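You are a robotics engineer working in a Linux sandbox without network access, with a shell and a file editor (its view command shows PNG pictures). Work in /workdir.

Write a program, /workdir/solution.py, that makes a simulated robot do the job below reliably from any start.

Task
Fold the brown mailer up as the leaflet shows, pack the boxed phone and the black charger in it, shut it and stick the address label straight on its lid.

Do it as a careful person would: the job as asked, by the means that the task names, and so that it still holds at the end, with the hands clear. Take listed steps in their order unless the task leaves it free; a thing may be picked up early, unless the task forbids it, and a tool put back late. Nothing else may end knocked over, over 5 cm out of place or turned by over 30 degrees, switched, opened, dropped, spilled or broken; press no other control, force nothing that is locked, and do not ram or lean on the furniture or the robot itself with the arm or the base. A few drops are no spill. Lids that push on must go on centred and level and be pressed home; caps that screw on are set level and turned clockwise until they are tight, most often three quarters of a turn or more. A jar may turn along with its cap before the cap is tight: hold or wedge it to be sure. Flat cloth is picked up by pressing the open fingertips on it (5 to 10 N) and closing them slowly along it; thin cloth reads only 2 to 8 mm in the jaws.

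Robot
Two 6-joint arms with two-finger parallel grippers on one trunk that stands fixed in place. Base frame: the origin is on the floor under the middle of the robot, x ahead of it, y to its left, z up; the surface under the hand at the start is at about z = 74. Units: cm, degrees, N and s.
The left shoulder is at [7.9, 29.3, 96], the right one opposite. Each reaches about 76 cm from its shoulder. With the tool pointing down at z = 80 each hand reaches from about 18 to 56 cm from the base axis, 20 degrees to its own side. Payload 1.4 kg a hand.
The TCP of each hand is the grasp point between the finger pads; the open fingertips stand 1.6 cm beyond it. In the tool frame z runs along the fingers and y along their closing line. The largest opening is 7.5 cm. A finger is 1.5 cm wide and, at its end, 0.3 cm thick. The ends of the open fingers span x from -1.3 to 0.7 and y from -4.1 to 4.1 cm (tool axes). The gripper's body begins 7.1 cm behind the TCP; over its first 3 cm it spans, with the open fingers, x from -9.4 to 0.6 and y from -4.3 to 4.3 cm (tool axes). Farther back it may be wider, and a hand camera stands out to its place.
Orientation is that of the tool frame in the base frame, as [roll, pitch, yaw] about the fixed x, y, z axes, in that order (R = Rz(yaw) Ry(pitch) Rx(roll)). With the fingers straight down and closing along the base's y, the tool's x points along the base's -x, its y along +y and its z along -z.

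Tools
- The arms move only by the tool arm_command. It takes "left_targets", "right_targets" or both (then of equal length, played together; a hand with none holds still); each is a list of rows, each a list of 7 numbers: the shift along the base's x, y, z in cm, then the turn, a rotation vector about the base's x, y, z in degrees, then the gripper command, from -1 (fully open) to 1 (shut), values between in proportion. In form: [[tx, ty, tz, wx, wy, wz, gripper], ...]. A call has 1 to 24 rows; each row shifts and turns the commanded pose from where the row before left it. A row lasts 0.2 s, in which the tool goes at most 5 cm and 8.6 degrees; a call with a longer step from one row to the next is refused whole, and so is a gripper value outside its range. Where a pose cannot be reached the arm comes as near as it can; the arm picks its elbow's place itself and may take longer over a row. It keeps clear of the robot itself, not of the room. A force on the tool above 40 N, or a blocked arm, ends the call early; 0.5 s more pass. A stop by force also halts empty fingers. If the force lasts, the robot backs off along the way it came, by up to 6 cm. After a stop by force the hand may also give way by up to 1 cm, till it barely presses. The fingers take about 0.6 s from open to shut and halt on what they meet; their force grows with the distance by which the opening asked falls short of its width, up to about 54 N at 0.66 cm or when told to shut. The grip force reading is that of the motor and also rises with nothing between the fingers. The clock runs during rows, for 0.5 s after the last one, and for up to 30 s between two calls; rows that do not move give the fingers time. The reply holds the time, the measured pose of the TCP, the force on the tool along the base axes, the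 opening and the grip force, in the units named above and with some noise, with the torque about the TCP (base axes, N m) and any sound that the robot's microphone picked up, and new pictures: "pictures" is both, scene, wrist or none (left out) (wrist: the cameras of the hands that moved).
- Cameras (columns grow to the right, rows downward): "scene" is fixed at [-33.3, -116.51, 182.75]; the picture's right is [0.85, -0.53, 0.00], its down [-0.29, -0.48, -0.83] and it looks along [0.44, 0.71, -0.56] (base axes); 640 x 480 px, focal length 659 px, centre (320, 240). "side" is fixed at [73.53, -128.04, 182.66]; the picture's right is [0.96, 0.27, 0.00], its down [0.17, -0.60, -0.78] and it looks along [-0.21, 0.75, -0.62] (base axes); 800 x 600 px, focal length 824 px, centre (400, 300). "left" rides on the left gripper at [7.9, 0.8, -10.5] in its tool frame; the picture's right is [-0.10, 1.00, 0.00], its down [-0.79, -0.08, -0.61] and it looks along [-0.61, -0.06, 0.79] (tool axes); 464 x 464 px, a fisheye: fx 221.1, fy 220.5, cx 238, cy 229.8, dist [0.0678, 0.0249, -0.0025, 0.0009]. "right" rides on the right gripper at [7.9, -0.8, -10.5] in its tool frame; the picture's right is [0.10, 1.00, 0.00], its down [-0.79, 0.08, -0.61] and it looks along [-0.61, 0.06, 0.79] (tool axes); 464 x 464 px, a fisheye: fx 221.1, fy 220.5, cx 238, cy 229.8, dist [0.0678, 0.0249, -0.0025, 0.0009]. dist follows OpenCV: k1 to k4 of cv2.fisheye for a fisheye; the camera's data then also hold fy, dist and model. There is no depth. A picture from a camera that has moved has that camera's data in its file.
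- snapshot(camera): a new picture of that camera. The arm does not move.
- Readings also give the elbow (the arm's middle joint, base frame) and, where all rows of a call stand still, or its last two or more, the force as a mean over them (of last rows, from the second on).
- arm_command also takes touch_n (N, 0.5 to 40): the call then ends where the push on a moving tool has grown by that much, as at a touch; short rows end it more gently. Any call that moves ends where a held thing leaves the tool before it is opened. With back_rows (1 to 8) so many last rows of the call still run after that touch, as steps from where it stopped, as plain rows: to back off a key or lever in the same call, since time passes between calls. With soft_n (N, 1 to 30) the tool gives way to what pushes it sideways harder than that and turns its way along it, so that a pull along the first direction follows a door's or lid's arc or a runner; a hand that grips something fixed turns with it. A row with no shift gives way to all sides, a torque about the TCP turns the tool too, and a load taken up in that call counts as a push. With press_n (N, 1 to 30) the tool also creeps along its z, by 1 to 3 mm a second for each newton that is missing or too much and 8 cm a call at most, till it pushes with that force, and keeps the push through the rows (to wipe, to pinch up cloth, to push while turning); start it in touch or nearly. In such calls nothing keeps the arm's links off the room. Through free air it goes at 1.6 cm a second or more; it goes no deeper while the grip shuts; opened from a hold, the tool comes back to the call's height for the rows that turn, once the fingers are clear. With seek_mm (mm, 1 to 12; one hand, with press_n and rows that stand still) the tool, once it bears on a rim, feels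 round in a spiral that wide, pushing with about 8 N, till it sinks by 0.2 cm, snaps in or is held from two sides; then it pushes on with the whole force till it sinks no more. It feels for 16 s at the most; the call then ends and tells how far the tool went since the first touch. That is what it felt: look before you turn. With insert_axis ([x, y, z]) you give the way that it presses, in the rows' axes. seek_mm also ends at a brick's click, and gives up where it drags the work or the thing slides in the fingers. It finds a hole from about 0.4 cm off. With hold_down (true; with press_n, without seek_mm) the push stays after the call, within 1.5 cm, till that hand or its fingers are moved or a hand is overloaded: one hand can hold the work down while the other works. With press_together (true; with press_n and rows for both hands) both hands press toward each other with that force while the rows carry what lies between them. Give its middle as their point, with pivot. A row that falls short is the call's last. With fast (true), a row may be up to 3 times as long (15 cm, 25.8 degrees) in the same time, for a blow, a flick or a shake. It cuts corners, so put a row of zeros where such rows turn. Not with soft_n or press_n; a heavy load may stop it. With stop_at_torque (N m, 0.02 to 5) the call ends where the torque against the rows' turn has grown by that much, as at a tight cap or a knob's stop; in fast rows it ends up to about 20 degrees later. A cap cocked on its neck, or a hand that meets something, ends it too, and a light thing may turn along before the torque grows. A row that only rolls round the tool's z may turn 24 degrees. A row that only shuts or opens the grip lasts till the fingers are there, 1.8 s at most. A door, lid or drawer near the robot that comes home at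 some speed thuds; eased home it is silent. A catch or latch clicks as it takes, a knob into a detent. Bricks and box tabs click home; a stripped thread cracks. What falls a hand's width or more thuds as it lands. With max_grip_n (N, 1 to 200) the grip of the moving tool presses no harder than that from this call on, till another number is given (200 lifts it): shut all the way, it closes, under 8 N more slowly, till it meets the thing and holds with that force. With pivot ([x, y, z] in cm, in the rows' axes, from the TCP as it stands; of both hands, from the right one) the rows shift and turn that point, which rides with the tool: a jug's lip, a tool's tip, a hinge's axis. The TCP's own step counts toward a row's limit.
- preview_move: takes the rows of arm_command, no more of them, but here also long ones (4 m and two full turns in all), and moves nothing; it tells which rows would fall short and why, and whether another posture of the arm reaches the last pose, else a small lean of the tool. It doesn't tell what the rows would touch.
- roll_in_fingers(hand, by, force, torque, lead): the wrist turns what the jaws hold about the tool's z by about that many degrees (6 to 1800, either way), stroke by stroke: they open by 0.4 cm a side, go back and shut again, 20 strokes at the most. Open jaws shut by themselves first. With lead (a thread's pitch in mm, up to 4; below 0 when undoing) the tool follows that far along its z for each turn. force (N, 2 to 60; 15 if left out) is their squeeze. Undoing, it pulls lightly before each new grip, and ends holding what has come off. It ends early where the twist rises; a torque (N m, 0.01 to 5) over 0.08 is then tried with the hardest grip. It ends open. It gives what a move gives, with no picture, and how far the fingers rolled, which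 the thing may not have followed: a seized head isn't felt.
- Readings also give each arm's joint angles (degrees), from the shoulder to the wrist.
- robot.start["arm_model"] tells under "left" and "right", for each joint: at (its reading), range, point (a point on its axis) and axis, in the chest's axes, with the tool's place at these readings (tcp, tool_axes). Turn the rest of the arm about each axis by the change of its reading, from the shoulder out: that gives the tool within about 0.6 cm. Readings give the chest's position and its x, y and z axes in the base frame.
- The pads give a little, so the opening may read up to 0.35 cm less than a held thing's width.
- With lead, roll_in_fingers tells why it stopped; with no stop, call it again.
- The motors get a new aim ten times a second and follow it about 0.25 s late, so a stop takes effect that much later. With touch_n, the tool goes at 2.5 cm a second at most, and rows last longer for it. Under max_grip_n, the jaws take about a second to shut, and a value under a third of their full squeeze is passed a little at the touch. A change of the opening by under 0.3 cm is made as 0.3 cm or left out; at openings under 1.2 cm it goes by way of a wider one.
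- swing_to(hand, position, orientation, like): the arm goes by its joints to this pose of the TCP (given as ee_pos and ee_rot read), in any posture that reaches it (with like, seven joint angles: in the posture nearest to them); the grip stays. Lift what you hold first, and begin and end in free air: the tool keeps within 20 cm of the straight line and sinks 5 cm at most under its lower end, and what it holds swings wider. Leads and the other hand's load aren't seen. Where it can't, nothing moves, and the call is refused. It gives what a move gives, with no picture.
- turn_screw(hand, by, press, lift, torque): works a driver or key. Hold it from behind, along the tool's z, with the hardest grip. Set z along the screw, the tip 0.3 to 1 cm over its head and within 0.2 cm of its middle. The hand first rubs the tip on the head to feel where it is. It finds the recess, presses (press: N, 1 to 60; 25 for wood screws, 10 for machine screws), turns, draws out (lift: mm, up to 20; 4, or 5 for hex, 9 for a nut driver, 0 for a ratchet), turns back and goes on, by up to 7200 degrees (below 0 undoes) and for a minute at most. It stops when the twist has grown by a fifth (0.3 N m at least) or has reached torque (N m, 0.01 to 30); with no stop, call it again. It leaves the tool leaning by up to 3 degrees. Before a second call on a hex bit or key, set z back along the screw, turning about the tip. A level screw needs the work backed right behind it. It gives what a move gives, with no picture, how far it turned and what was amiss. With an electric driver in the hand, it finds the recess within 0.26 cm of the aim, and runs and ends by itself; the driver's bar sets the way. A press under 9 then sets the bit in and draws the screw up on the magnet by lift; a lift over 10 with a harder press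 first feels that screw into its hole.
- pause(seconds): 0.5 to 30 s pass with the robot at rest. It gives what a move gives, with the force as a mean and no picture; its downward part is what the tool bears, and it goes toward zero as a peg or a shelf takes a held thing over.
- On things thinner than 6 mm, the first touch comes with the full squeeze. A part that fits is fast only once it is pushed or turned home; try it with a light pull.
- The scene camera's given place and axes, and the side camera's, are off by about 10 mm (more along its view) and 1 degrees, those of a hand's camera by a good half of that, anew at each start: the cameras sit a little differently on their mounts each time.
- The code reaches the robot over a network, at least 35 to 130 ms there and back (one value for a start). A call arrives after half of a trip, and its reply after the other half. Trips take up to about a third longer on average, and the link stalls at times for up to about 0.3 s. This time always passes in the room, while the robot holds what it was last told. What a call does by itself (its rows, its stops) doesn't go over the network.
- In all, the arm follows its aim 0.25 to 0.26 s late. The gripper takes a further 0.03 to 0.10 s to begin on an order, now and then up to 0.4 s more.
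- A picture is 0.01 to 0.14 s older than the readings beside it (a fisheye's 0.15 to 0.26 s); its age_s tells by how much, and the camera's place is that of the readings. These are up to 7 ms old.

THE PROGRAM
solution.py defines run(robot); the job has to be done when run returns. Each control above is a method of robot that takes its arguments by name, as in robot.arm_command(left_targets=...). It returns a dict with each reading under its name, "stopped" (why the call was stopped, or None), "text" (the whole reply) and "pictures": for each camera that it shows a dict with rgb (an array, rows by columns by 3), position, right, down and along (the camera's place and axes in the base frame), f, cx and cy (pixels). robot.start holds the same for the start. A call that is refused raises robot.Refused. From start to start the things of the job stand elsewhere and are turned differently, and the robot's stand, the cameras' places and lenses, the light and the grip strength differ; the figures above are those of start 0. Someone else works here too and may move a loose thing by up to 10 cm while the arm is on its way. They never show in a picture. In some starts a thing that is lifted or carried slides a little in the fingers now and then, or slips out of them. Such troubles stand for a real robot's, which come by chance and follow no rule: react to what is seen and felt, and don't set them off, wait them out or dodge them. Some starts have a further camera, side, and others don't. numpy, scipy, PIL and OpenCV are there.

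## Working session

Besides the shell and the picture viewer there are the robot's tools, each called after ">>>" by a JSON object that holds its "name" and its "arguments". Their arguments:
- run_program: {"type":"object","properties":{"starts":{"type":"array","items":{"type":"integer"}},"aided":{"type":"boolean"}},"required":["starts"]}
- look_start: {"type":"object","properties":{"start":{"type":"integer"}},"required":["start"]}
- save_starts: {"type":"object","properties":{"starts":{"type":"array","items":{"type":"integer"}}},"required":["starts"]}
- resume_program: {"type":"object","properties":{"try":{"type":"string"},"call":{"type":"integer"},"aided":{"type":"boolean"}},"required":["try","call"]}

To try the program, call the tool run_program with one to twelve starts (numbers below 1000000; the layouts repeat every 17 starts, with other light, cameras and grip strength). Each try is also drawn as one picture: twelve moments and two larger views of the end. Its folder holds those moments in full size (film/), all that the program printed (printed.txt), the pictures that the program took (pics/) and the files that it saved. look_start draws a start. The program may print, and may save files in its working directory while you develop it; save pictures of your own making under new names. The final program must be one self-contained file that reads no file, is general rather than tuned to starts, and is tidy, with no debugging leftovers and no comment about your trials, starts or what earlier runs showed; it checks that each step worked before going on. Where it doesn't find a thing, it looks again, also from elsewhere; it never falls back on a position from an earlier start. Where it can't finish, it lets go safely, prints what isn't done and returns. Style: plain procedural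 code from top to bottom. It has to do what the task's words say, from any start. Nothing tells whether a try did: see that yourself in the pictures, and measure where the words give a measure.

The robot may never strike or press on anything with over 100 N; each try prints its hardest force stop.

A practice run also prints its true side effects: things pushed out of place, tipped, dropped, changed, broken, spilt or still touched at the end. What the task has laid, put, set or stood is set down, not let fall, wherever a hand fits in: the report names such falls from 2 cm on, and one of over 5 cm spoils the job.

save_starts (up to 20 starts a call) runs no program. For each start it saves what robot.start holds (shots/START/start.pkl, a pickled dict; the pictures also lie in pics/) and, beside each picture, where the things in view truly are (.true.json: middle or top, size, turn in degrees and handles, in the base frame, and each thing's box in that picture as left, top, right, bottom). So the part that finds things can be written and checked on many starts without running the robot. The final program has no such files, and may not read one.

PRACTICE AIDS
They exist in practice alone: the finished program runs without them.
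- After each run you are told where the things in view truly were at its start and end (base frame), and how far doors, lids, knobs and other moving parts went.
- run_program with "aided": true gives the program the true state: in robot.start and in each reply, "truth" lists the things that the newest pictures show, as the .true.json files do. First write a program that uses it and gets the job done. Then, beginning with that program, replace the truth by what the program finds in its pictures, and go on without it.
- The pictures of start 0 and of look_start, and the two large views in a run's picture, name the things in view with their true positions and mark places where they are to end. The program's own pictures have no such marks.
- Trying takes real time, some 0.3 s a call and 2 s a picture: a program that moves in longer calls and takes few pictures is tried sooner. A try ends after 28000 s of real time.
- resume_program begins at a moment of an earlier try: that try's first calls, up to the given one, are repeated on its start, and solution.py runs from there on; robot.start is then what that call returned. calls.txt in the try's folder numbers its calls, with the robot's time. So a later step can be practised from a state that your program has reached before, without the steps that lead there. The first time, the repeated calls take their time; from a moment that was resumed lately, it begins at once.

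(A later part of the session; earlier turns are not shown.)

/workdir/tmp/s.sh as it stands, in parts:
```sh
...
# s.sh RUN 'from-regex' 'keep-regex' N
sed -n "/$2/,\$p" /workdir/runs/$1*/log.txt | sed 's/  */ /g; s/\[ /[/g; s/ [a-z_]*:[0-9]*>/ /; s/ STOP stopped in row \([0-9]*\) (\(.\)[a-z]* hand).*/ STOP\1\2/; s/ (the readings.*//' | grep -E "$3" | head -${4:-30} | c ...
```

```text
truly, at the end (base frame, cm): brown mailer middle [42.8, 1.8, 74.1], turned -129.0 degrees; boxed phone middle [43.7, 1.7, 75.1], turned 52.0 degrees; brown mailer inside top [43.1, 1.6, 74.3], turned -129.0 degrees; black charger middle [42.2, 1.3, 77.0], turned -131.0 degrees; address label middle [43.5, 1.4, 80.7], turned -137.0 degrees; brown mailer lid middle [42.9, 1.8, 80.4], turned to 91.4 degrees (shut 90.0, open 0.0); brown mailer left wall top middle [48.8, 9.2, 80.7], turned to 81.6 degrees (shut 90.0, open 0.0); brown mailer right wall top middle [36.9, -5.6, 80.7], turned to 81.6 degrees (shut 90.0, open 0.0); brown mailer tuck flap middle [38.8, 5.0, 77.3], turned to 88.2 degrees (shut 90.0, open 0.0); brown mailer front wall middle [38.6, 5.2, 77.4], turned to 89.3 degrees (shut 90.0, open 0.0); brown mailer back wall middle [47.0, -1.5, 77.4], turned to 91.1 degrees (shut 90.0, open 0.0); brown mailer left lid wing middle [48.3, 8.4, 78.0], turned to 92.5 degrees (shut 90.0, open 0.0); brown mailer right lid wing middle [37.6, -5.0, 78.0], turned to 92.7 degrees (shut 90.0, open 0.0); brown mailer left inner wall middle [48.5, 8.9, 77.6], turned to 97.7 degrees (shut 90.0, open 0.0); brown mailer right inner wall middle [37.1, -5.3, 77.6], turned to 97.7 degrees (shut 90.0, open 0.0); brown mailer left outer wall middle [49.0, 9.5, 77.4], turned to 89.6 degrees (shut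 90.0, open 0.0)
truly, parts that move: brown mailer right front ear turns from 90 (shut) to 0 (open) degrees: -0 at the start, -76.3 to 172 on the way, 89.5 at the end; brown mailer right outer wall turns from 90 (shut) to 0 (open) degrees: -0 at the start, -1 to 90.4 on the way, 89.6 at the end; brown mailer right wall top turns from 90 (shut) to 0 (open) degrees: 0 at the start, -0.1 to 99.1 on the way, 81.6 at the end; brown mailer front wall turns from 90 (shut) to 0 (open) degrees: 0 at the start, 0 to 160.7 on the way, 89.3 at the end; brown mailer right inner wall turns from 90 (shut) to 0 (open) degrees: 0 at the start, -0.1 to 111 on the way, 97.7 at the end; brown mailer left outer wall turns from 90 (shut) to 0 (open) degrees: -0 at the start, -0.8 to 90.4 on the way, 89.6 at the end; brown mailer left wall top turns from 90 (shut) to 0 (open) degrees: 0 at the start, 0 to 99 on the way, 81.6 at the end; brown mailer left front ear turns from 90 (shut) to 0 (open) degrees: -0 at the start, -76.3 to 172.1 on the way, 89.5 at the end
TROUBLE press the label on straight failed four times
end press the label on straight M(42.8,1.8,-39,t0) lid=None L[43.5, 1.4, 80.7] rel[0.8 0.1] yaw-8 t3 z[80.4, 81.0] fd[38.7, 44.4, 77.7]

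start 121: the program ran to its end; ended at 680 s after 351 calls; force stops 0; side effects: parcel left back ear is still touched; parcel left dust is still touched; picture: runs/124_start121/film.png
truly, at the start (base frame, cm): brown mailer middle [29.8, 4.7, 74.1], turned -93.0 degrees; boxed phone middle [43.1, -32.0, 74.8], turned 93.0 degrees; brown mailer inside top [30.2, 4.7, 74.3], turned -93.0 degrees; black charger middle [24.7, -30.6, 75.0], turned 38.0 degrees; address label middle [39.6, 27.2, 81.5], turned -55.0 degrees; brown mailer left outer wall middle [30.4, 17.8, 74.1], turned to -0.0 degrees (shut 90.0, open 0.0); brown mailer right inner wall middle [28.8, -15.5, 74.1], turned to 0.0 degrees (shut 90.0, open 0.0); brown mailer right wall top middle [29.0, -12.0, 74.1], turned to 0.0 degrees (shut 90.0, open 0.0); brown mailer left back ear middle [38.8, 16.2, 74.1], turned to 0.0 degrees (shut 90.0, open 0.0); brown mailer left wall top middle [30.5, 21.4, 74.1], turned to 0.0 degrees (shut 90.0, open 0.0); brown mailer right back ear middle [37.7, -7.6, 74.1], turned to 0.0 degrees (shut 90.0, open 0.0); brown mailer back wall middle [38.4, 4.3, 74.1], turned to -0.0 degrees (shut 90.0, open 0.0); brown mailer left front ear middle [21.8, 17.0, 74.1], turned to -0.0 degrees (shut 90.0, open 0.0); brown mailer right outer wall middle [29.2, -8.4, 74.1], turned to -0.0 degrees (shut 90.0, open 0.0); brown mailer front wall middle [21.1, 5.1, 74.1], turned to 0.0 degrees (shut 90.0, open 0.0); brown mailer left inner wall middle [30.7, 24.9, 74.1], turned to 0.0 degrees (shut 90.0, open 0.0)
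truly, at the end (base frame, cm): brown mailer middle [46.8, -10.2, 74.6], turned -45.0 degrees; boxed phone middle [47.4, -36.6, 74.8], turned 0.0 degrees; brown mailer inside top [47.1, -9.9, 74.8], turned -45.0 degrees; black charger middle [35.7, -36.0, 75.0], turned 0.0 degrees; address label middle [39.6, 27.2, 81.5], turned -55.0 degrees; brown mailer left back ear middle [41.4, 0.6, 77.2], turned to 40.3 degrees (shut 90.0, open 0.0); brown mailer left outer wall middle [37.6, -0.9, 74.1], turned to 2.9 degrees (shut 90.0, open 0.0); brown mailer left wall top middle [35.0, 1.7, 74.2], turned to 9.3 degrees (shut 90.0, open 0.0); brown mailer left front ear middle [37.4, -5.8, 77.6], turned to 87.5 degrees (shut 90.0, open 0.0); brown mailer left lid wing middle [43.0, 2.6, 85.7], turned to -6.2 degrees (shut 90.0, open 0.0); brown mailer left inner wall middle [32.6, 4.1, 74.8], turned to 0.4 degrees (shut 90.0, open 0.0); brown mailer back wall middle [50.5, -6.3, 77.9], turned to 90.8 degrees (shut 90.0, open 0.0); brown mailer lid middle [50.7, -5.5, 86.3], turned to -8.9 degrees (shut 90.0, open 0.0); brown mailer front wall middle [42.5, -14.2, 77.8], turned to 80.5 degrees (shut 90.0, open 0.0); brown mailer tuck flap middle [51.2, -4.4, 94.4], turned to 0.6 degrees (shut 90.0, open 0.0); brown mailer right back ear middle [55.4, -14.6, 78.2], turned to 92.3 degrees (shut 90.0, open 0.0)
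truly, parts that move: brown mailer left outer wall turns from 90 (shut) to 0 (open) degrees: -0 at the start, -0.7 to 31.7 on the way, 2.9 at the end; brown mailer right inner wall turns from 90 (shut) to 0 (open) degrees: 0 at the start, 0 to 145 on the way, 145 at the end; brown mailer right wall top turns from 90 (shut) to 0 (open) degrees: 0 at the start, -23.9 to 61.6 on the way, -23.9 at the end; brown mailer left back ear turns from 90 (shut) to 0 (open) degrees: 0 at the start, 0 to 172 on the way, 40.3 at the end; brown mailer left wall top turns from 90 (shut) to 0 (open) degrees: 0 at the start, 0 to 20.8 on the way, 9.3 at the end; brown mailer right back ear turns from 90 (shut) to 0 (open) degrees: 0 at the start, 0 to 172 on the way, 92.3 at the end; brown mailer back wall turns from 90 (shut) to 0 (open) degrees: -0 at the start, -0.4 to 92.6 on the way, 90.8 at the end; brown mailer left front ear turns from 90 (shut) to 0 (open) degrees: -0 at the start, -75.9 to 172.1 on the way, 87.5 at the end
Trouble trying to roll the right side in: the right hand is held up
Trouble trying to roll the right side in: the right hand is held up
Trouble trying to roll the right side in: the right hand is held up
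Trouble trying to roll the right side in: the right side is not in the fingers
Trouble trying to roll the right side in: the mailer was not found
TROUBLE roll the right side in failed four times
end roll the right side in M(46.8,-10.2,45,t3) bw=91 fw=80 l=-9 lbe=40 lfe=88 llw=-6 lwt=9 rbe=92 rfe=93 riw=145 row=37 rwt=-24

start 122: the program ran to its end; ended at 588 s after 340 calls; force stops 0; side effects: parcel left back ear is still touched; parcel right side is still touched; parcel right roll is still touched; parcel right inner is still touched; parcel right dust is still touched; picture: runs/124_start122/film.png
truly, at the start (base frame, cm): brown mailer middle [29.4, 2.7, 74.1], turned -102.0 degrees; boxed phone middle [33.7, -42.2, 75.0], turned -68.0 degrees; brown mailer inside top [29.8, 2.6, 74.3], turned -102.0 degrees; black charger middle [33.6, -27.9, 75.0], turned 81.0 degrees; address label middle [50.4, 32.7, 81.5], turned -66.0 degrees; brown mailer left outer wall middle [32.1, 15.5, 74.1], turned to -0.0 degrees (shut 90.0, open 0.0); brown mailer left wall top middle [32.9, 19.0, 74.1], turned to 0.0 degrees (shut 90.0, open 0.0); brown mailer left back ear middle [40.2, 12.6, 74.1], turned to 0.0 degrees (shut 90.0, open 0.0); brown mailer left front ear middle [23.5, 16.1, 74.1], turned to -0.0 degrees (shut 90.0, open 0.0); brown mailer left inner wall middle [33.6, 22.5, 74.1], turned to 0.0 degrees (shut 90.0, open 0.0); brown mailer back wall middle [37.9, 0.9, 74.1], turned to -0.0 degrees (shut 90.0, open 0.0); brown mailer front wall middle [21.0, 4.5, 74.1], turned to 0.0 degrees (shut 90.0, open 0.0); brown mailer left lid wing middle [48.5, 10.0, 74.1], turned to 0.0 degrees (shut 90.0, open 0.0); brown mailer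 right inner wall middle [25.2, -17.0, 74.1], turned to 0.0 degrees (shut 90.0, open 0.0); brown mailer right wall top middle [25.9, -13.6, 74.1], turned to 0.0 degrees (shut 90.0, open 0.0); brown mailer lid middle [46.2, -0.8, 74.1], turned to -0.0 degrees (shut 90.0, open 0.0)
truly, at the end (base frame, cm): brown mailer middle [38.3, -6.1, 80.6], turned -91.0 degrees; boxed phone middle [33.7, -42.2, 75.0], turned -68.0 degrees; brown mailer inside top [38.7, -6.1, 80.7], turned -91.0 degrees; black charger middle [44.1, -29.8, 75.0], turned 0.0 degrees; address label middle [50.4, 32.7, 81.5], turned -66.0 degrees; brown mailer right inner wall middle [38.4, -12.5, 92.0], turned to 126.7 degrees (shut 90.0, open 0.0); brown mailer left back ear middle [41.8, 3.7, 77.5], turned to 80.1 degrees (shut 90.0, open 0.0); brown mailer right front ear middle [35.3, -12.2, 88.6], turned to 87.5 degrees (shut 90.0, open 0.0); brown mailer right outer wall middle [38.2, -14.8, 89.3], turned to 47.1 degrees (shut 90.0, open 0.0); brown mailer right wall top middle [38.3, -15.4, 92.8], turned to -7.3 degrees (shut 90.0, open 0.0); brown mailer left outer wall middle [38.6, 5.3, 74.7], turned to 27.6 degrees (shut 90.0, open 0.0); brown mailer left front ear middle [35.7, 3.7, 77.8], turned to 86.8 degrees (shut 90.0, open 0.0); brown mailer right back ear middle [41.4, -12.6, 88.5], turned to 84.8 degrees (shut 90.0, open 0.0); brown mailer left wall top middle [38.8, 8.8, 74.3], turned to 4.8 degrees (shut 90.0, open 0.0); brown mailer left lid wing middle [45.5, 9.3, 83.8], turned to 0.0 degrees (shut 90.0, open 0.0); brown mailer left inner wall middle [38.9, 12.4, 74.3], turned to 1.6 degrees (shut 90.0, open 0.0)
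truly, parts that move: brown mailer left outer wall turns from 90 (shut) to 0 (open) degrees: -0 at the start, -0.3 to 27.6 on the way, 27.6 at the end; brown mailer left wall top turns from 90 (shut) to 0 (open) degrees: 0 at the start, 0 to 4.8 on the way, 4.8 at the end; brown mailer left back ear turns from 90 (shut) to 0 (open) degrees: 0 at the start, 0 to 172 on the way, 80.1 at the end; brown mailer left front ear turns from 90 (shut) to 0 (open) degrees: -0 at the start, -76.3 to 172.1 on the way, 86.8 at the end; brown mailer left inner wall turns from 90 (shut) to 0 (open) degrees: 0 at the start, 0 to 1.7 on the way, 1.6 at the end; brown mailer back wall turns from 90 (shut) to 0 (open) degrees: -0 at the start, -0.2 to 92.6 on the way, 92.6 at the end; brown mailer front wall turns from 90 (shut) to 0 (open) degrees: 0 at the start, 0 to 160.7 on the way, 91.5 at the end; brown mailer left lid wing turns from 90 (shut) to 0 (open) degrees: 0 at the start, 0 to 0 on the way, 0 at the end
Trouble trying to roll the right side in: the right hand did not get to its place
Trouble trying to roll the right side in: the right hand is held up
TROUBLE roll the right side in failed four times
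end roll the right side in M(38.3,-6.1,-1,t34) bw=93 fw=92 lbe=80 lfe=87 low=28 lwt=5 rbe=85 rfe=88 riw=127 row=47 rwt=-7

start 123: the program ran to its end; ended at 742 s after 354 calls; force stops 0; side effects: parcel right front ear is still touched; parcel right side is still touched; parcel right roll is still touched; parcel right inner is still touched; picture: runs/124_start123/film.png
truly, at the start (base frame, cm): brown mailer middle [25.9, 9.7, 74.1], turned -110.0 degrees; boxed phone middle [54.1, -16.9, 74.8], turned 173.0 degrees; brown mailer inside top [26.3, 9.6, 74.3], turned -110.0 degrees; black charger middle [34.3, -19.4, 75.0], turned 178.0 degrees; address label middle [46.2, 37.6, 81.5], turned -73.0 degrees; brown mailer left wall top middle [31.5, 25.4, 74.1], turned to 0.0 degrees (shut 90.0, open 0.0); brown mailer left outer wall middle [30.3, 22.1, 74.1], turned to -0.0 degrees (shut 90.0, open 0.0); brown mailer left inner wall middle [32.7, 28.8, 74.1], turned to 0.0 degrees (shut 90.0, open 0.0); brown mailer left back ear middle [37.9, 18.0, 74.1], turned to 0.0 degrees (shut 90.0, open 0.0); brown mailer left front ear middle [21.9, 23.8, 74.1], turned to -0.0 degrees (shut 90.0, open 0.0); brown mailer right back ear middle [29.9, -4.3, 74.1], turned to 0.0 degrees (shut 90.0, open 0.0); brown mailer right wall top middle [20.3, -6.0, 74.1], turned to 0.0 degrees (shut 90.0, open 0.0); brown mailer right outer wall middle [21.5, -2.6, 74.1], turned to -0.0 degrees (shut 90.0, open 0.0); brown mailer right inner wall middle [19.1, -9.3, 74.1], turned to 0.0 degrees (shut 90.0, open 0.0); brown mailer right lid wing middle [38.3, -6.5, 74.1], turned to 0.0 degrees (shut 90.0, open 0.0); brown mailer left lid wing middle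 [45.8, 14.4, 74.1], turned to 0.0 degrees (shut 90.0, open 0.0)
truly, at the end (base frame, cm): brown mailer middle [34.9, -14.8, 85.6], turned -56.0 degrees; boxed phone middle [35.5, -31.1, 75.0], turned 179.0 degrees; brown mailer inside top [35.3, -14.6, 85.5], turned -56.0 degrees; black charger middle [47.8, -27.2, 75.0], turned 179.0 degrees; address label middle [46.2, 37.6, 81.5], turned -73.0 degrees; brown mailer right front ear middle [37.5, -18.7, 94.8], turned to 91.2 degrees (shut 90.0, open 0.0); brown mailer right inner wall middle [42.1, -19.2, 96.5], turned to 139.0 degrees (shut 90.0, open 0.0); brown mailer right outer wall middle [41.0, -21.5, 94.5], turned to 34.3 degrees (shut 90.0, open 0.0); brown mailer right wall top middle [42.9, -21.9, 97.5], turned to -13.6 degrees (shut 90.0, open 0.0); brown mailer right back ear middle [45.8, -17.6, 90.1], turned to 91.2 degrees (shut 90.0, open 0.0); brown mailer front wall middle [31.4, -12.7, 90.3], turned to 91.5 degrees (shut 90.0, open 0.0); brown mailer back wall middle [42.3, -12.9, 82.3], turned to 33.9 degrees (shut 90.0, open 0.0); brown mailer right lid wing middle [54.6, -15.9, 88.3], turned to -0.9 degrees (shut 90.0, open 0.0); brown mailer left front ear middle [29.1, -6.5, 83.0], turned to 87.8 degrees (shut 90.0, open 0.0); brown mailer lid middle [49.7, -8.7, 81.4], turned to 0.9 degrees (shut 90.0, open 0.0); brown mailer left back ear middle [37.1, -5.0, 77.7], turned to 70.8 degrees (shut 90.0, open 0.0)
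truly, parts that move: brown mailer left wall top turns from 90 (shut) to 0 (open) degrees: 0 at the start, -0.1 to 10.4 on the way, 1.1 at the end; brown mailer left outer wall turns from 90 (shut) to 0 (open) degrees: -0 at the start, -0.8 to 66 on the way, 54 at the end; brown mailer left inner wall turns from 90 (shut) to 0 (open) degrees: 0 at the start, 0 to 8.5 on the way, 4.4 at the end; brown mailer left back ear turns from 90 (shut) to 0 (open) degrees: 0 at the start, 0 to 172 on the way, 70.8 at the end; brown mailer left front ear turns from 90 (shut) to 0 (open) degrees: -0 at the start, -75.8 to 172.1 on the way, 87.8 at the end; brown mailer right back ear turns from 90 (shut) to 0 (open) degrees: 0 at the start, 0 to 172 on the way, 91.2 at the end; brown mailer right wall top turns from 90 (shut) to 0 (open) degrees: 0 at the start, -24.2 to 60.8 on the way, -13.6 at the end; brown mailer right outer wall turns from 90 (shut) to 0 (open) degrees: -0 at the start, -0.7 to 90.5 on the way, 34.3 at the end
Trouble trying to roll the right side in: the right hand is held up
Trouble trying to roll the right side in: the right hand did not get to its place
Trouble trying to roll the right side in: the mailer was not found
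Trouble trying to roll the right side in: the right hand is held up
Trouble trying to roll the right side in: the mailer was not found
TROUBLE roll the right side in failed four times
end roll the right side in M(34.9,-14.8,34,t55) bw=34 fw=92 lbe=71 lfe=88 liw=4 llw=24 low=54 rbe=91 rfe=91 riw=139 row=34 rwt=-14

start 125: the program ran to its end; ended at 700 s after 403 calls; force stops 0; side effects: parcel left back ear is still touched; picture: runs/124_start125/film.png
truly, at the start (base frame, cm): brown mailer middle [24.9, -1.6, 74.1], turned -82.0 degrees; boxed phone middle [51.1, -33.2, 74.8], turned -70.0 degrees; brown mailer inside top [25.3, -1.6, 74.3], turned -82.0 degrees; black charger middle [33.5, -37.3, 75.0], turned -143.0 degrees; address label middle [44.1, 31.4, 81.5], turned -76.0 degrees; brown mailer right inner wall middle [27.8, -21.6, 74.1], turned to 0.0 degrees (shut 90.0, open 0.0); brown mailer right wall top middle [27.3, -18.1, 74.1], turned to 0.0 degrees (shut 90.0, open 0.0); brown mailer right outer wall middle [26.8, -14.6, 74.1], turned to -0.0 degrees (shut 90.0, open 0.0); brown mailer right back ear middle [35.0, -12.2, 74.1], turned to 0.0 degrees (shut 90.0, open 0.0); brown mailer back wall middle [33.5, -0.4, 74.1], turned to -0.0 degrees (shut 90.0, open 0.0); brown mailer left outer wall middle [23.0, 11.3, 74.1], turned to -0.0 degrees (shut 90.0, open 0.0); brown mailer left back ear middle [31.6, 11.4, 74.1], turned to 0.0 degrees (shut 90.0, open 0.0); brown mailer left wall top middle [22.5, 14.9, 74.1], turned to 0.0 degrees (shut 90.0, open 0.0); brown mailer front wall middle [16.4, -2.8, 74.1], turned to -0.0 degrees (shut 90.0, open 0.0); brown mailer right front ear middle [18.2, -14.6, 74.1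], turned to -0.0 degrees (shut 90.0, open 0.0); brown mailer left front ear middle [14.8, 8.9, 74.1], turned to -0.0 degrees (shut 90.0, open 0.0)
truly, at the end (base frame, cm): brown mailer middle [42.3, -0.1, 74.3], turned -85.0 degrees; boxed phone middle [51.1, -33.2, 74.8], turned -70.0 degrees; brown mailer inside top [42.7, -0.1, 74.5], turned -85.0 degrees; black charger middle [33.5, -37.3, 75.0], turned -143.0 degrees; address label middle [44.1, 31.5, 81.5], turned -76.0 degrees; brown mailer left back ear middle [44.4, 9.6, 77.5], turned to 89.8 degrees (shut 90.0, open 0.0); brown mailer left front ear middle [38.1, 9.2, 77.6], turned to 87.2 degrees (shut 90.0, open 0.0); brown mailer left outer wall middle [41.3, 12.9, 74.3], turned to 0.0 degrees (shut 90.0, open 0.0); brown mailer left lid wing middle [46.6, 11.3, 86.3], turned to 0.0 degrees (shut 90.0, open 0.0); brown mailer left wall top middle [41.0, 16.5, 74.3], turned to 0.7 degrees (shut 90.0, open 0.0); brown mailer back wall middle [47.6, 0.3, 77.8], turned to 90.4 degrees (shut 90.0, open 0.0); brown mailer left inner wall middle [40.7, 20.0, 74.4], turned to 0.6 degrees (shut 90.0, open 0.0); brown mailer front wall middle [36.5, -0.6, 77.3], turned to 83.4 degrees (shut 90.0, open 0.0); brown mailer lid middle [47.5, 0.3, 86.3], turned to -3.1 degrees (shut 90.0, open 0.0); brown mailer right lid wing middle [48.4, -10.8, 86.3], turned to -1.3 degrees (shut 90.0, open 0.0); brown mailer right inner wall middle [42.9, -10.9, 80.9], turned to 78.3 degrees (shut 90.0, open 0.0)
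truly, parts that move: brown mailer right inner wall turns from 90 (shut) to 0 (open) degrees: 0 at the start, 0 to 128.8 on the way, 78.3 at the end; brown mailer right wall top turns from 90 (shut) to 0 (open) degrees: 0 at the start, -11.1 to 61.5 on the way, 34.8 at the end; brown mailer right outer wall turns from 90 (shut) to 0 (open) degrees: -0 at the start, -0.6 to 90.6 on the way, 51.8 at the end; brown mailer right back ear turns from 90 (shut) to 0 (open) degrees: 0 at the start, 0 to 172 on the way, 89.5 at the end; brown mailer back wall turns from 90 (shut) to 0 (open) degrees: -0 at the start, -0.3 to 92.6 on the way, 90.4 at the end; brown mailer left outer wall turns from 90 (shut) to 0 (open) degrees: -0 at the start, -0.6 to 7.9 on the way, 0 at the end; brown mailer left back ear turns from 90 (shut) to 0 (open) degrees: 0 at the start, 0 to 172 on the way, 89.8 at the end; brown mailer left wall top turns from 90 (shut) to 0 (open) degrees: 0 at the start, 0 to 1.2 on the way, 0.7 at the end
TROUBLE roll the right side in failed four times
end roll the right side in M(42.3,-0.1,5,t2) bw=90 fw=83 l=-3 lbe=90 lfe=87 rbe=90 rfe=88 riw=78 row=52 rwt=35

start 126: the program ran to its end; ended at 872 s after 502 calls; force stops 0; side effects: none; picture: runs/124_start126/film.png
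truly, at the start (base frame, cm): brown mailer middle [28.9, 8.1, 74.1], turned -71.0 degrees; boxed phone middle [52.7, -14.1, 74.8], turned 10.0 degrees; brown mailer inside top [29.3, 8.3, 74.3], turned -71.0 degrees; black charger middle [28.2, -22.0, 75.0], turned 24.0 degrees; address label middle [35.3, 43.9, 81.5], turned -55.0 degrees; brown mailer right front ear middle [24.7, -5.9, 74.1], turned to -0.0 degrees (shut 90.0, open 0.0); brown mailer left back ear middle [33.1, 22.1, 74.1], turned to 0.0 degrees (shut 90.0, open 0.0); brown mailer right outer wall middle [33.2, -4.3, 74.1], turned to -0.0 degrees (shut 90.0, open 0.0); brown mailer right wall top middle [34.3, -7.7, 74.1], turned to 0.0 degrees (shut 90.0, open 0.0); brown mailer back wall middle [37.1, 10.9, 74.1], turned to -0.0 degrees (shut 90.0, open 0.0); brown mailer right inner wall middle [35.5, -11.0, 74.1], turned to 0.0 degrees (shut 90.0, open 0.0); brown mailer left lid wing middle [41.5, 24.2, 74.1], turned to 0.0 degrees (shut 90.0, open 0.0); brown mailer lid middle [45.1, 13.7, 74.1], turned to -0.0 degrees (shut 90.0, open 0.0); brown mailer left outer wall middle [24.7, 20.5, 74.1], turned to -0.0 degrees (shut 90.0, open 0.0); brown mailer left wall top middle [23.5, 23.9, 74.1], turned to 0.0 degrees (shut 90.0, open 0.0); brown mailer front wall middle [20.8, 5.3, 74.1], turned to 0.0 degrees (shut 90.0, open 0.0)
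truly, at the end (base frame, cm): brown mailer middle [45.3, 3.3, 74.1], turned -128.0 degrees; boxed phone middle [46.2, 3.0, 75.1], turned 52.0 degrees; black charger middle [46.3, 3.3, 77.0], turned 51.0 degrees; address label middle [44.7, 2.2, 80.6], turned -130.0 degrees; brown mailer right wall top middle [39.4, -4.2, 80.7], turned to 81.5 degrees (shut 90.0, open 0.0); brown mailer right lid wing middle [40.1, -3.5, 78.0], turned to 92.9 degrees (shut 90.0, open 0.0); brown mailer right outer wall middle [39.2, -4.5, 77.4], turned to 89.6 degrees (shut 90.0, open 0.0); brown mailer right inner wall middle [39.7, -3.9, 77.6], turned to 97.8 degrees (shut 90.0, open 0.0); brown mailer right front ear middle [37.0, -2.3, 77.3], turned to 89.5 degrees (shut 90.0, open 0.0); brown mailer left wall top middle [51.2, 10.8, 80.7], turned to 80.4 degrees (shut 90.0, open 0.0); brown mailer left front ear middle [48.7, 12.7, 77.3], turned to 89.6 degrees (shut 90.0, open 0.0); brown mailer front wall middle [41.0, 6.7, 77.4], turned to 89.3 degrees (shut 90.0, open 0.0); brown mailer tuck flap middle [41.2, 6.5, 77.3], turned to 88.2 degrees (shut 90.0, open 0.0); brown mailer left lid wing middle [50.7, 10.0, 78.0], turned to 93.4 degrees (shut 90.0, open 0.0); brown mailer lid middle [45.3, 3.3, 80.4], turned to 91.4 degrees (shut 90.0, open 0.0); brown mailer left inner wall middle [50.9, 10.5, 77.6], turned to 98.9 degrees (shut 90.0, open 0.0)
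truly, parts that move: brown mailer right front ear turns from 90 (shut) to 0 (open) degrees: -0 at the start, -76.1 to 172 on the way, 89.5 at the end; brown mailer left back ear turns from 90 (shut) to 0 (open) degrees: 0 at the start, 0 to 172 on the way, 89.5 at the end; brown mailer right outer wall turns from 90 (shut) to 0 (open) degrees: -0 at the start, -0.5 to 90.4 on the way, 89.6 at the end; brown mailer right wall top turns from 90 (shut) to 0 (open) degrees: 0 at the start, 0 to 98.3 on the way, 81.5 at the end; brown mailer back wall turns from 90 (shut) to 0 (open) degrees: -0 at the start, -0.6 to 91.2 on the way, 91.1 at the end; brown mailer right inner wall turns from 90 (shut) to 0 (open) degrees: 0 at the start, 0 to 106 on the way, 97.8 at the end; brown mailer left lid wing turns from 90 (shut) to 0 (open) degrees: 0 at the start, 0 to 172 on the way, 93.4 at the end; brown mailer lid turns from 90 (shut) to 0 (open) degrees: -0 at the start, -2.6 to 91.4 on the way, 91.4 at the end
end press the label on straight M(45.3,3.3,-38,t0) lid=None L[44.7, 2.2, 80.6] rel[ 0.2 -1.2] yaw-2 t3 z[80.4, 80.8] fd[38.3, 46.0, 77.7]

start 133: the program ran to its end; ended at 896 s after 552 calls; force stops 0; side effects: none; picture: runs/124_start133/film.png
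truly, at the start (base frame, cm): brown mailer middle [43.2, 16.4, 74.1], turned -66.0 degrees; boxed phone middle [59.5, -8.6, 74.8], turned -133.0 degrees; brown mailer inside top [43.6, 16.5, 74.3], turned -66.0 degrees; black charger middle [43.8, -17.0, 75.0], turned -5.0 degrees; address label middle [36.5, 49.3, 81.5], turned -97.0 degrees; brown mailer left front ear middle [30.6, 23.7, 74.1], turned to -0.0 degrees (shut 90.0, open 0.0); brown mailer left outer wall middle [37.8, 28.3, 74.1], turned to -0.0 degrees (shut 90.0, open 0.0); brown mailer left wall top middle [36.4, 31.6, 74.1], turned to 0.0 degrees (shut 90.0, open 0.0); brown mailer left inner wall middle [34.9, 34.8, 74.1], turned to 0.0 degrees (shut 90.0, open 0.0); brown mailer front wall middle [35.4, 12.8, 74.1], turned to 0.0 degrees (shut 90.0, open 0.0); brown mailer left back ear middle [46.1, 30.7, 74.1], turned to 0.0 degrees (shut 90.0, open 0.0); key mat middle [46.9, -49.5, 78.7], turned -90.0 degrees; inner frame middle [49.7, -49.5, 78.1], turned -90.0 degrees; front cover middle [49.8, -49.5, 78.2], turned -90.0 degrees; brown mailer back wall middle [51.1, 19.9, 74.1], turned to -0.0 degrees (shut 90.0, open 0.0); phone body middle [49.8, -49.5, 77.4], turned -90.0 degrees
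truly, at the end (base frame, cm): brown mailer middle [44.2, 2.8, 74.1], turned -129.0 degrees; boxed phone middle [44.9, 2.7, 75.1], turned -129.0 degrees; brown mailer inside top [44.5, 2.6, 74.3], turned -129.0 degrees; black charger middle [44.8, 3.1, 77.0], turned 50.0 degrees; address label middle [43.5, 1.9, 80.6], turned -130.0 degrees; brown mailer right wall top middle [38.2, -4.6, 80.7], turned to 81.4 degrees (shut 90.0, open 0.0); brown mailer right back ear middle [40.5, -6.4, 77.2], turned to 89.5 degrees (shut 90.0, open 0.0); brown mailer right lid wing middle [38.9, -4.0, 78.0], turned to 91.4 degrees (shut 90.0, open 0.0); brown mailer right outer wall middle [38.0, -4.8, 77.4], turned to 89.6 degrees (shut 90.0, open 0.0); brown mailer right inner wall middle [38.5, -4.3, 77.6], turned to 97.8 degrees (shut 90.0, open 0.0); brown mailer right front ear middle [35.9, -2.7, 77.3], turned to 89.6 degrees (shut 90.0, open 0.0); brown mailer left wall top middle [50.1, 10.3, 80.7], turned to 80.8 degrees (shut 90.0, open 0.0); brown mailer left front ear middle [47.7, 12.2, 77.3], turned to 89.6 degrees (shut 90.0, open 0.0); brown mailer front wall middle [39.9, 6.2, 77.4], turned to 89.2 degrees (shut 90.0, open 0.0); brown mailer tuck flap middle [40.2, 6.1, 77.3], turned to 88.2 degrees (shut 90.0, open 0.0); brown mailer lid middle [44.2, 2.8, 80.4], turned to 91.4 degrees (shut 90.0, open 0.0)
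truly, parts that move: brown mailer left front ear turns from 90 (shut) to 0 (open) degrees: -0 at the start, -76.5 to 172.1 on the way, 89.6 at the end; brown mailer left outer wall turns from 90 (shut) to 0 (open) degrees: -0 at the start, -0.1 to 90.4 on the way, 89.6 at the end; brown mailer left wall top turns from 90 (shut) to 0 (open) degrees: 0 at the start, 0 to 98.8 on the way, 80.8 at the end; brown mailer left inner wall turns from 90 (shut) to 0 (open) degrees: 0 at the start, 0 to 109.5 on the way, 98.5 at the end; brown mailer front wall turns from 90 (shut) to 0 (open) degrees: 0 at the start, 0 to 160.8 on the way, 89.2 at the end; brown mailer left back ear turns from 90 (shut) to 0 (open) degrees: 0 at the start, 0 to 172 on the way, 89.5 at the end; brown mailer back wall turns from 90 (shut) to 0 (open) degrees: -0 at the start, -0.1 to 91.2 on the way, 91.1 at the end; brown mailer right front ear turns from 90 (shut) to 0 (open) degrees: -0 at the start, -76.5 to 172.1 on the way, 89.6 at the end
Trouble trying to pack the charger: the charger is not in the fingers
Trouble trying to pack the charger: the charger was not found
Trouble trying to pack the charger: the charger was not found
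end press the label on straight M(44.2,2.8,-39,t0) lid=None L[43.5, 1.9, 80.6] rel[ 0.  -1.1] yaw-1 t3 z[80.4, 80.9] fd[40.2, 48.8, 77.7]
```

```bash
cd /workdir; for s in 121 122 123 125; do echo "--- $s"; sed -n '/== 10/,$p' runs/124_start$s/log.txt | sed 's/  */ /g; s/\[ /[/g; s/ [a-z_]*:[0-9]*>/ /' | grep -E 'LOOK|square|raise|roll_side|lock_side|rouble' | head -17 | cut -c1-200; done
```

```text
--- 121
 LOOK 37.8,-6.0,-3 z-0.1 m0.60 1s bk=89 fw=80 lbe=92 lfe=90 rbe=89 rfe=91 | T M(37.3,-6.0,-3,t0) bw=92 fw=84 lbe=93 lfe=88 rbe=89 rfe=93
#248 square_front_wall:235 R[-9.1 5. 5.2] w0.00 g45 F[0 0 1] 
#249 square_front_wall:236 R[-5.9 5.1 4.9] w0.00 g46 F[-4 1 1] 
#250 square_front_wall:237 R[-8.7 5.1 10.4] w0.00 g45 F[0 -1 -2] 
#252 raise_side:270 R[-1.1 25.5 15.7] w0.00 g46 F[-2 2 -1] 
#253 raise_side:272 L[2.4 10.1 3.5] w0.21 g59 F[0 0 4] 
#254 raise_side:276 R[-0.4 25.9 2.4] w0.00 g45 F[0 0 1] 
#255 raise_side:277 R[-0.7 22.3 1.7] w0.00 g45 F[0 -3 -1] 
#256 raise_side:278 L[2.5 10.1 3.3] w0.21 g59 F[-1 4 9] R[-0.7 17.3 8.2] w0.00 g45 F[1 -1 -2] 
#257 raise_side:280 R[-0.7 14.8 8.2] w5.98 g0 F[-1 -1 1] 
#258 roll_side:293 R[-0.9 7.3 5.3] w6.12 g0 F[0 1 1] 
#259 roll_side:297 R[-0.2 7.7 2.7] w3.95 g1 F[-3 0 1] 
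#260 lock_side:310 R[-0.1 8.9 1.8] w0.80 g55 F[1 4 0] 
#261 lock_side:315 R[-0.2 8.8 1.8] w1.33 g1 F[2 2 -1] 
#262 lock_side:316 R[-0.3 9. 1.8] w0.84 g38 F[3 3 0] 
#263 lock_side:319 R[-0.4 9. 1.7] w0.84 g38 F[1 2 12] 
#264 lock_side:319 R[-0.8 9.2 1.5] w0.84 g38 F[-1 1 22] 
--- 122
 LOOK 37.9,0.0,-3 z0.0 m0.67 1s bk=90 fw=80 lbe=92 lfe=85 rbe=89 rfe=85 | T M(37.0,0.1,-4,t0) bw=90 fw=80 lbe=93 lfe=87 rbe=89 rfe=84
#233 square_front_wall:235 R[-9. 4.9 5.4] w0.00 g40 F[0 0 1] 
#234 square_front_wall:236 R[-5.9 5. 5. ] w0.00 g39 F[-3 -1 1] 
#235 square_front_wall:237 R[-8.6 5.2 10.3] w0.00 g39 F[-1 -1 -2] 
#237 raise_side:270 R[-0.8 25.7 15.8] w0.00 g40 F[2 -1 1] 
#238 raise_side:272 L[2.3 10.1 3.6] w0.22 g53 F[-1 0 5] 
#239 raise_side:276 R[-0.4 25.7 2.5] w0.00 g39 F[0 -1 0] 
#240 raise_side:277 R[-0.6 22.4 1.9] w0.00 g39 F[0 -3 0] 
#241 raise_side:278 L[2.4 10.3 3.5] w0.24 g52 F[-1 2 8] R[-0.7 17.5 8.3] w0.00 g39 F[0 -1 -1] 
#242 raise_side:280 R[-0.4 14.7 8.4] w6.00 g0 F[0 -2 2] 
#243 roll_side:293 R[-1. 7.6 5.1] w6.14 g0 F[0 -1 3] 
#244 roll_side:297 R[-0.1 7.5 2.9] w3.91 g0 F[-2 -2 1] 
#245 lock_side:310 R[-0. 8.5 2. ] w0.84 g52 F[2 5 -1] 
#246 lock_side:315 R[-0.1 8.5 2. ] w1.25 g1 F[2 3 -2] 
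#247 lock_side:316 R[-0.1 8.5 2. ] w0.89 g29 F[3 4 -1] 
#248 lock_side:319 R[-0.3 8.7 1.9] w0.89 g29 F[1 2 12] 
#249 lock_side:319 R[-0.5 9. 1.7] w0.89 g29 F[1 1 21] 
--- 123
 LOOK 38.1,-0.1,-2 z0.0 m0.70 1s bk=88 fw=84 lbe=92 lfe=86 rbe=90 rfe=92 | T M(39.1,-0.1,-2,t0) bw=92 fw=84 l=-6 lbe=92 lfe=87 rbe=90 rfe=93
#249 square_front_wall:235 R[-9. 5. 5.1] w0.00 g42 F[0 -1 2] 
#250 square_front_wall:236 R[-5.9 5. 5. ] w0.00 g41 F[-2 -1 0] 
#251 square_front_wall:237 R[-8.7 5.3 10.4] w0.00 g41 F[0 0 -2] 
#253 raise_side:270 R[-0.9 25.7 15.7] w0.00 g41 F[0 0 0] 
#254 raise_side:272 L[2.5 10.1 4. ] w0.20 g54 F[-2 1 9] 
#255 raise_side:276 R[-0.4 25.8 2.4] w0.00 g41 F[0 0 1] 
#256 raise_side:277 R[-0.6 22.3 1.9] w0.00 g41 F[1 -4 1] 
#257 raise_side:278 L[2.4 10. 3.8] w0.23 g54 F[-3 2 11] R[-0.7 17.4 8.2] w0.00 g41 F[0 -2 -1] 
#258 raise_side:280 R[-0.5 14.8 8.3] w6.01 g0 F[-1 -2 3] 
#259 roll_side:293 R[-0.9 7.6 5.2] w6.12 g1 F[0 -1 2] 
#260 roll_side:297 R[-0.2 7.6 2.9] w3.86 g0 F[-2 -1 2] 
#261 lock_side:310 R[-0.2 8.9 2. ] w0.82 g47 F[0 2 2] 
#262 lock_side:315 R[-0.2 8.8 2. ] w1.36 g2 F[1 2 1] 
#263 lock_side:316 R[-0.2 8.9 2. ] w0.86 g28 F[1 2 0] 
#264 lock_side:319 R[-0.5 8.9 1.7] w0.86 g28 F[1 1 12] 
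#265 lock_side:319 R[-0.6 9. 1.6] w0.86 g28 F[0 1 19] 
--- 125
 LOOK 38.3,-1.1,-2 z0.0 m0.63 1s bk=90 fw=85 lbe=91 lfe=87 rbe=89 rfe=93 | T M(39.3,-0.9,-2,t1) bw=93 fw=84 l=-4 lbe=92 lfe=87 rbe=90 rfe=92
#220 square_front_wall:235 R[-9.3 5.1 5.6] w0.00 g41 F[0 1 1] 
#221 square_front_wall:236 R[-6.1 5.2 4.9] w0.00 g41 F[-4 -1 1] 
#222 square_front_wall:237 R[-8.6 5.2 10.2] w0.00 g42 F[1 0 -3] 
#224 raise_side:270 R[-0.8 25.9 15.9] w0.00 g41 F[0 0 1] 
#225 raise_side:272 L[2. 10. 3.7] w0.22 g54 F[1 0 8] 
#226 raise_side:276 R[-0.8 25.9 2. ] w0.00 g41 F[0 0 0] 
#227 raise_side:277 R[-0.8 22.3 1.6] w0.00 g41 F[0 -3 -1] 
#228 raise_side:278 L[1.8 9.8 3.5] w0.22 g54 F[0 1 11] R[-0.7 17.3 8.3] w0.00 g41 F[1 -1 -1] 
#229 raise_side:280 R[-0.4 14.7 8.3] w6.02 g0 F[0 -2 2] 
#230 roll_side:293 R[-0.6 7.6 5.2] w6.14 g0 F[0 -2 2] 
#231 roll_side:297 R[-0.1 7.7 2.8] w3.84 g0 F[-2 -1 1] 
#232 lock_side:310 R[-0.1 9.1 2. ] w0.83 g44 F[1 3 1] 
#233 lock_side:315 R[-0.2 8.9 2. ] w1.34 g1 F[0 2 -1] 
#234 lock_side:316 R[-0.2 9.1 2. ] w0.83 g31 F[2 2 0] 
#235 lock_side:319 R[-0.5 9.1 1.7] w0.86 g30 F[0 1 13] 
#236 lock_side:319 R[-0.6 9.2 1.6] w0.86 g30 F[0 2 22] 
```

```bash
cd /workdir; for s in 110 113 115 117 119 126 133 121 122 123 125; do echo "$s: $(sed -n '/== 10/,/== 12/p' runs/124_start$s/log.txt | sed 's/  */ /g; s/\[ /[/g; s/ [a-z_]*:[0-9]*>/ /' | grep -E 'LOOK|roll_side:293|lock_side' | head -16| sed -E 's/.*LOOK.*bk=([0-9]+) fw=([0-9]+).*\| T.* bw=([0-9]+) fw=([0-9]+)( l=[-0-9]+)?.*/| bk\1 fw\2 T\3 \4\5/; s/.*roll_side:293 [LR](\[[^]]*\]).*/\1/; s/.*lock_side:3([0-9]+).*click.*/\1C/; s/.*lock_side:3([0-9]+).*/\1/' | tr '\n' ' ')"; done; sed -n '/== 10/,$p' runs/124_start123/log.txt | sed 's/  */ /g; s/\[ /[/g; s/ [a-z_]*:[0-9]*>/ /' | head -14 | cut -c1-150; grep -B4 '== 10'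 runs/124_start12[1235]/log.txt | grep LOOK | cut -c1-220
```

```text
110: | bk87 fw75 T87 77 [-1.2 7.8 4.8] 10 15 16 19 19 19 19C 20 | bk87 fw91 T88 89 [-1.2 7.8 4.7] 10 15 16 19 
113: | bk86 fw80 T87 80 [-1.3 7.8 4.8] 10 15 16 19 19 19 19C 20 | bk86 fw92 T87 90 [-1.1 7.6 4.8] 10 15 16 19 
115: | bk88 fw80 T88 80 [-1.1 7.7 4.8] 10 15 16 19 19 19 19 20 15 16 19 19 19 19 
117: | bk85 fw86 T86 84 [-0.8 7.6 5.2] 10 15 16 19 19 19 19C 20 | bk87 fw92 T87 91 [-1.2 7.7 4.5] 10 10 15 16 
119: | bk86 fw81 T86 80 [-1.3 7.7 4.8] 10 15 16 19 19C 20 | bk87 fw91 T88 90 [-1.2 7.7 4.6] 10 15 16 19C 20 | bk88 fw92 T88 90 
126: | bk85 fw86 T86 83 [-0.9 7.7 5.3] 10 10 15 16 19 19 19 19 20C | bk88 fw92 T88 91 [-1.2 7.9 4.6] 10 15 16 
133: | bk85 fw79 T85 79 [-1.1 7.6 4.9] 10 15 16 19 19 19C 20 | bk87 fw91 T87 89 [-1.3 7.8 4.5] 10 15 16 19 19 
121: | bk89 fw80 T92 84 [-0.9 7.3 5.3] 10 15 16 19 19 19 19 20 15 16 19 19 19 19 
122: | bk90 fw80 T90 80 [-1. 7.6 5.1] 10 15 16 19 19 19 19 20 15 16 19 19 19 19 
123: | bk88 fw84 T92 84 l=-6 [-0.9 7.6 5.2] 10 15 16 19 19 19 19 20 15 16 19 19 19 19 
125: | bk90 fw85 T93 84 l=-4 [-0.6 7.6 5.2] 10 15 16 19 19 19 19 20 15 16 19 19 19 19 
== 10 roll the right side in @233
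#234 take_back_ear:54 R[8.7 9.6 10.2] w4.52 g0 F[-2 -2 -1] 
#235 take_back_ear:55 R[8.5 9.5 3.2] w4.52 g0 F[-2 -1 -1] 
#236 take_back_ear:56 R[8.5 9.5 3.2] w0.20 g54 F[0 0 1] 
#237 turn_back_wall:90 R[5.1 9.4 4.4] w0.20 g54 F[-1 0 7] 
#238 take_back_ear:54 L[4.9 9.7 11.5] w4.52 g0 F[-2 1 0] 
#239 take_back_ear:55 L[5.3 9.5 5. ] w4.52 g0 F[-4 2 0] 
#240 take_back_ear:56 L[5.4 9.6 4.9] w0.20 g54 F[-1 1 1] 
#241 hold_back_wall_up:222 L[5.1 9.7 4.8] w0.20 g54 F[-3 1 3] R[4.6 9.5 4.4] w0.20 g54 F[-4 -2 4] 
#242 let_go:52 R[4.6 9.4 4.5] w0.20 g54 F[-3 -2 1] 
#243 let_go:54 R[4.6 9.4 4.5] w4.02 g0 F[-1 0 1] 
#244 let_go:55 R[-0.3 9.4 10.7] w4.02 g0 F[2 2 -1] 
#245 turn_back_wall:90 L[2.8 9.4 4. ] w0.20 g54 F[0 -1 8] 
#246 rise:43 R[-0.5 9.5 13.3] w4.02 g0 F[0 0 -1] 
runs/124_start121/log.txt-   LOOK 35.1,-5.3,-3 z0.0 m0.65 2s tip=13 fw=86 lbe=93 lfe=88 rbe=90 rfe=92 | T M(34.8,-5.4,-4,t13) bw=19 fw=84 lbe=92 lfe=88 rbe=90 rfe=93
runs/124_start122/log.txt-   LOOK 35.7,0.7,-4 z0.0 m0.68 2s tip=14 fw=82 lbe=92 lfe=87 rbe=90 rfe=84 | T M(35.0,0.6,-5,t14) bw=18 fw=80 lbe=92 lfe=87 rbe=90 rfe=84
runs/124_start123/log.txt-   LOOK 33.3,0.4,-6 z0.0 m0.69 2s tip=11 fw=85 lbe=90 lfe=87 rbe=90 rfe=92 | T M(34.4,0.3,-6,t12) bw=18 fw=84 lbe=90 lfe=87 rbe=90 rfe=93
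runs/124_start125/log.txt-   LOOK 33.5,-0.4,-4 z0.1 m0.64 2s tip=9 fw=87 lbe=91 lfe=87 rbe=91 rfe=92 | T M(34.4,-0.4,-4,t10) bw=18 fw=84 lbe=92 lfe=87 rbe=90 rfe=93
```

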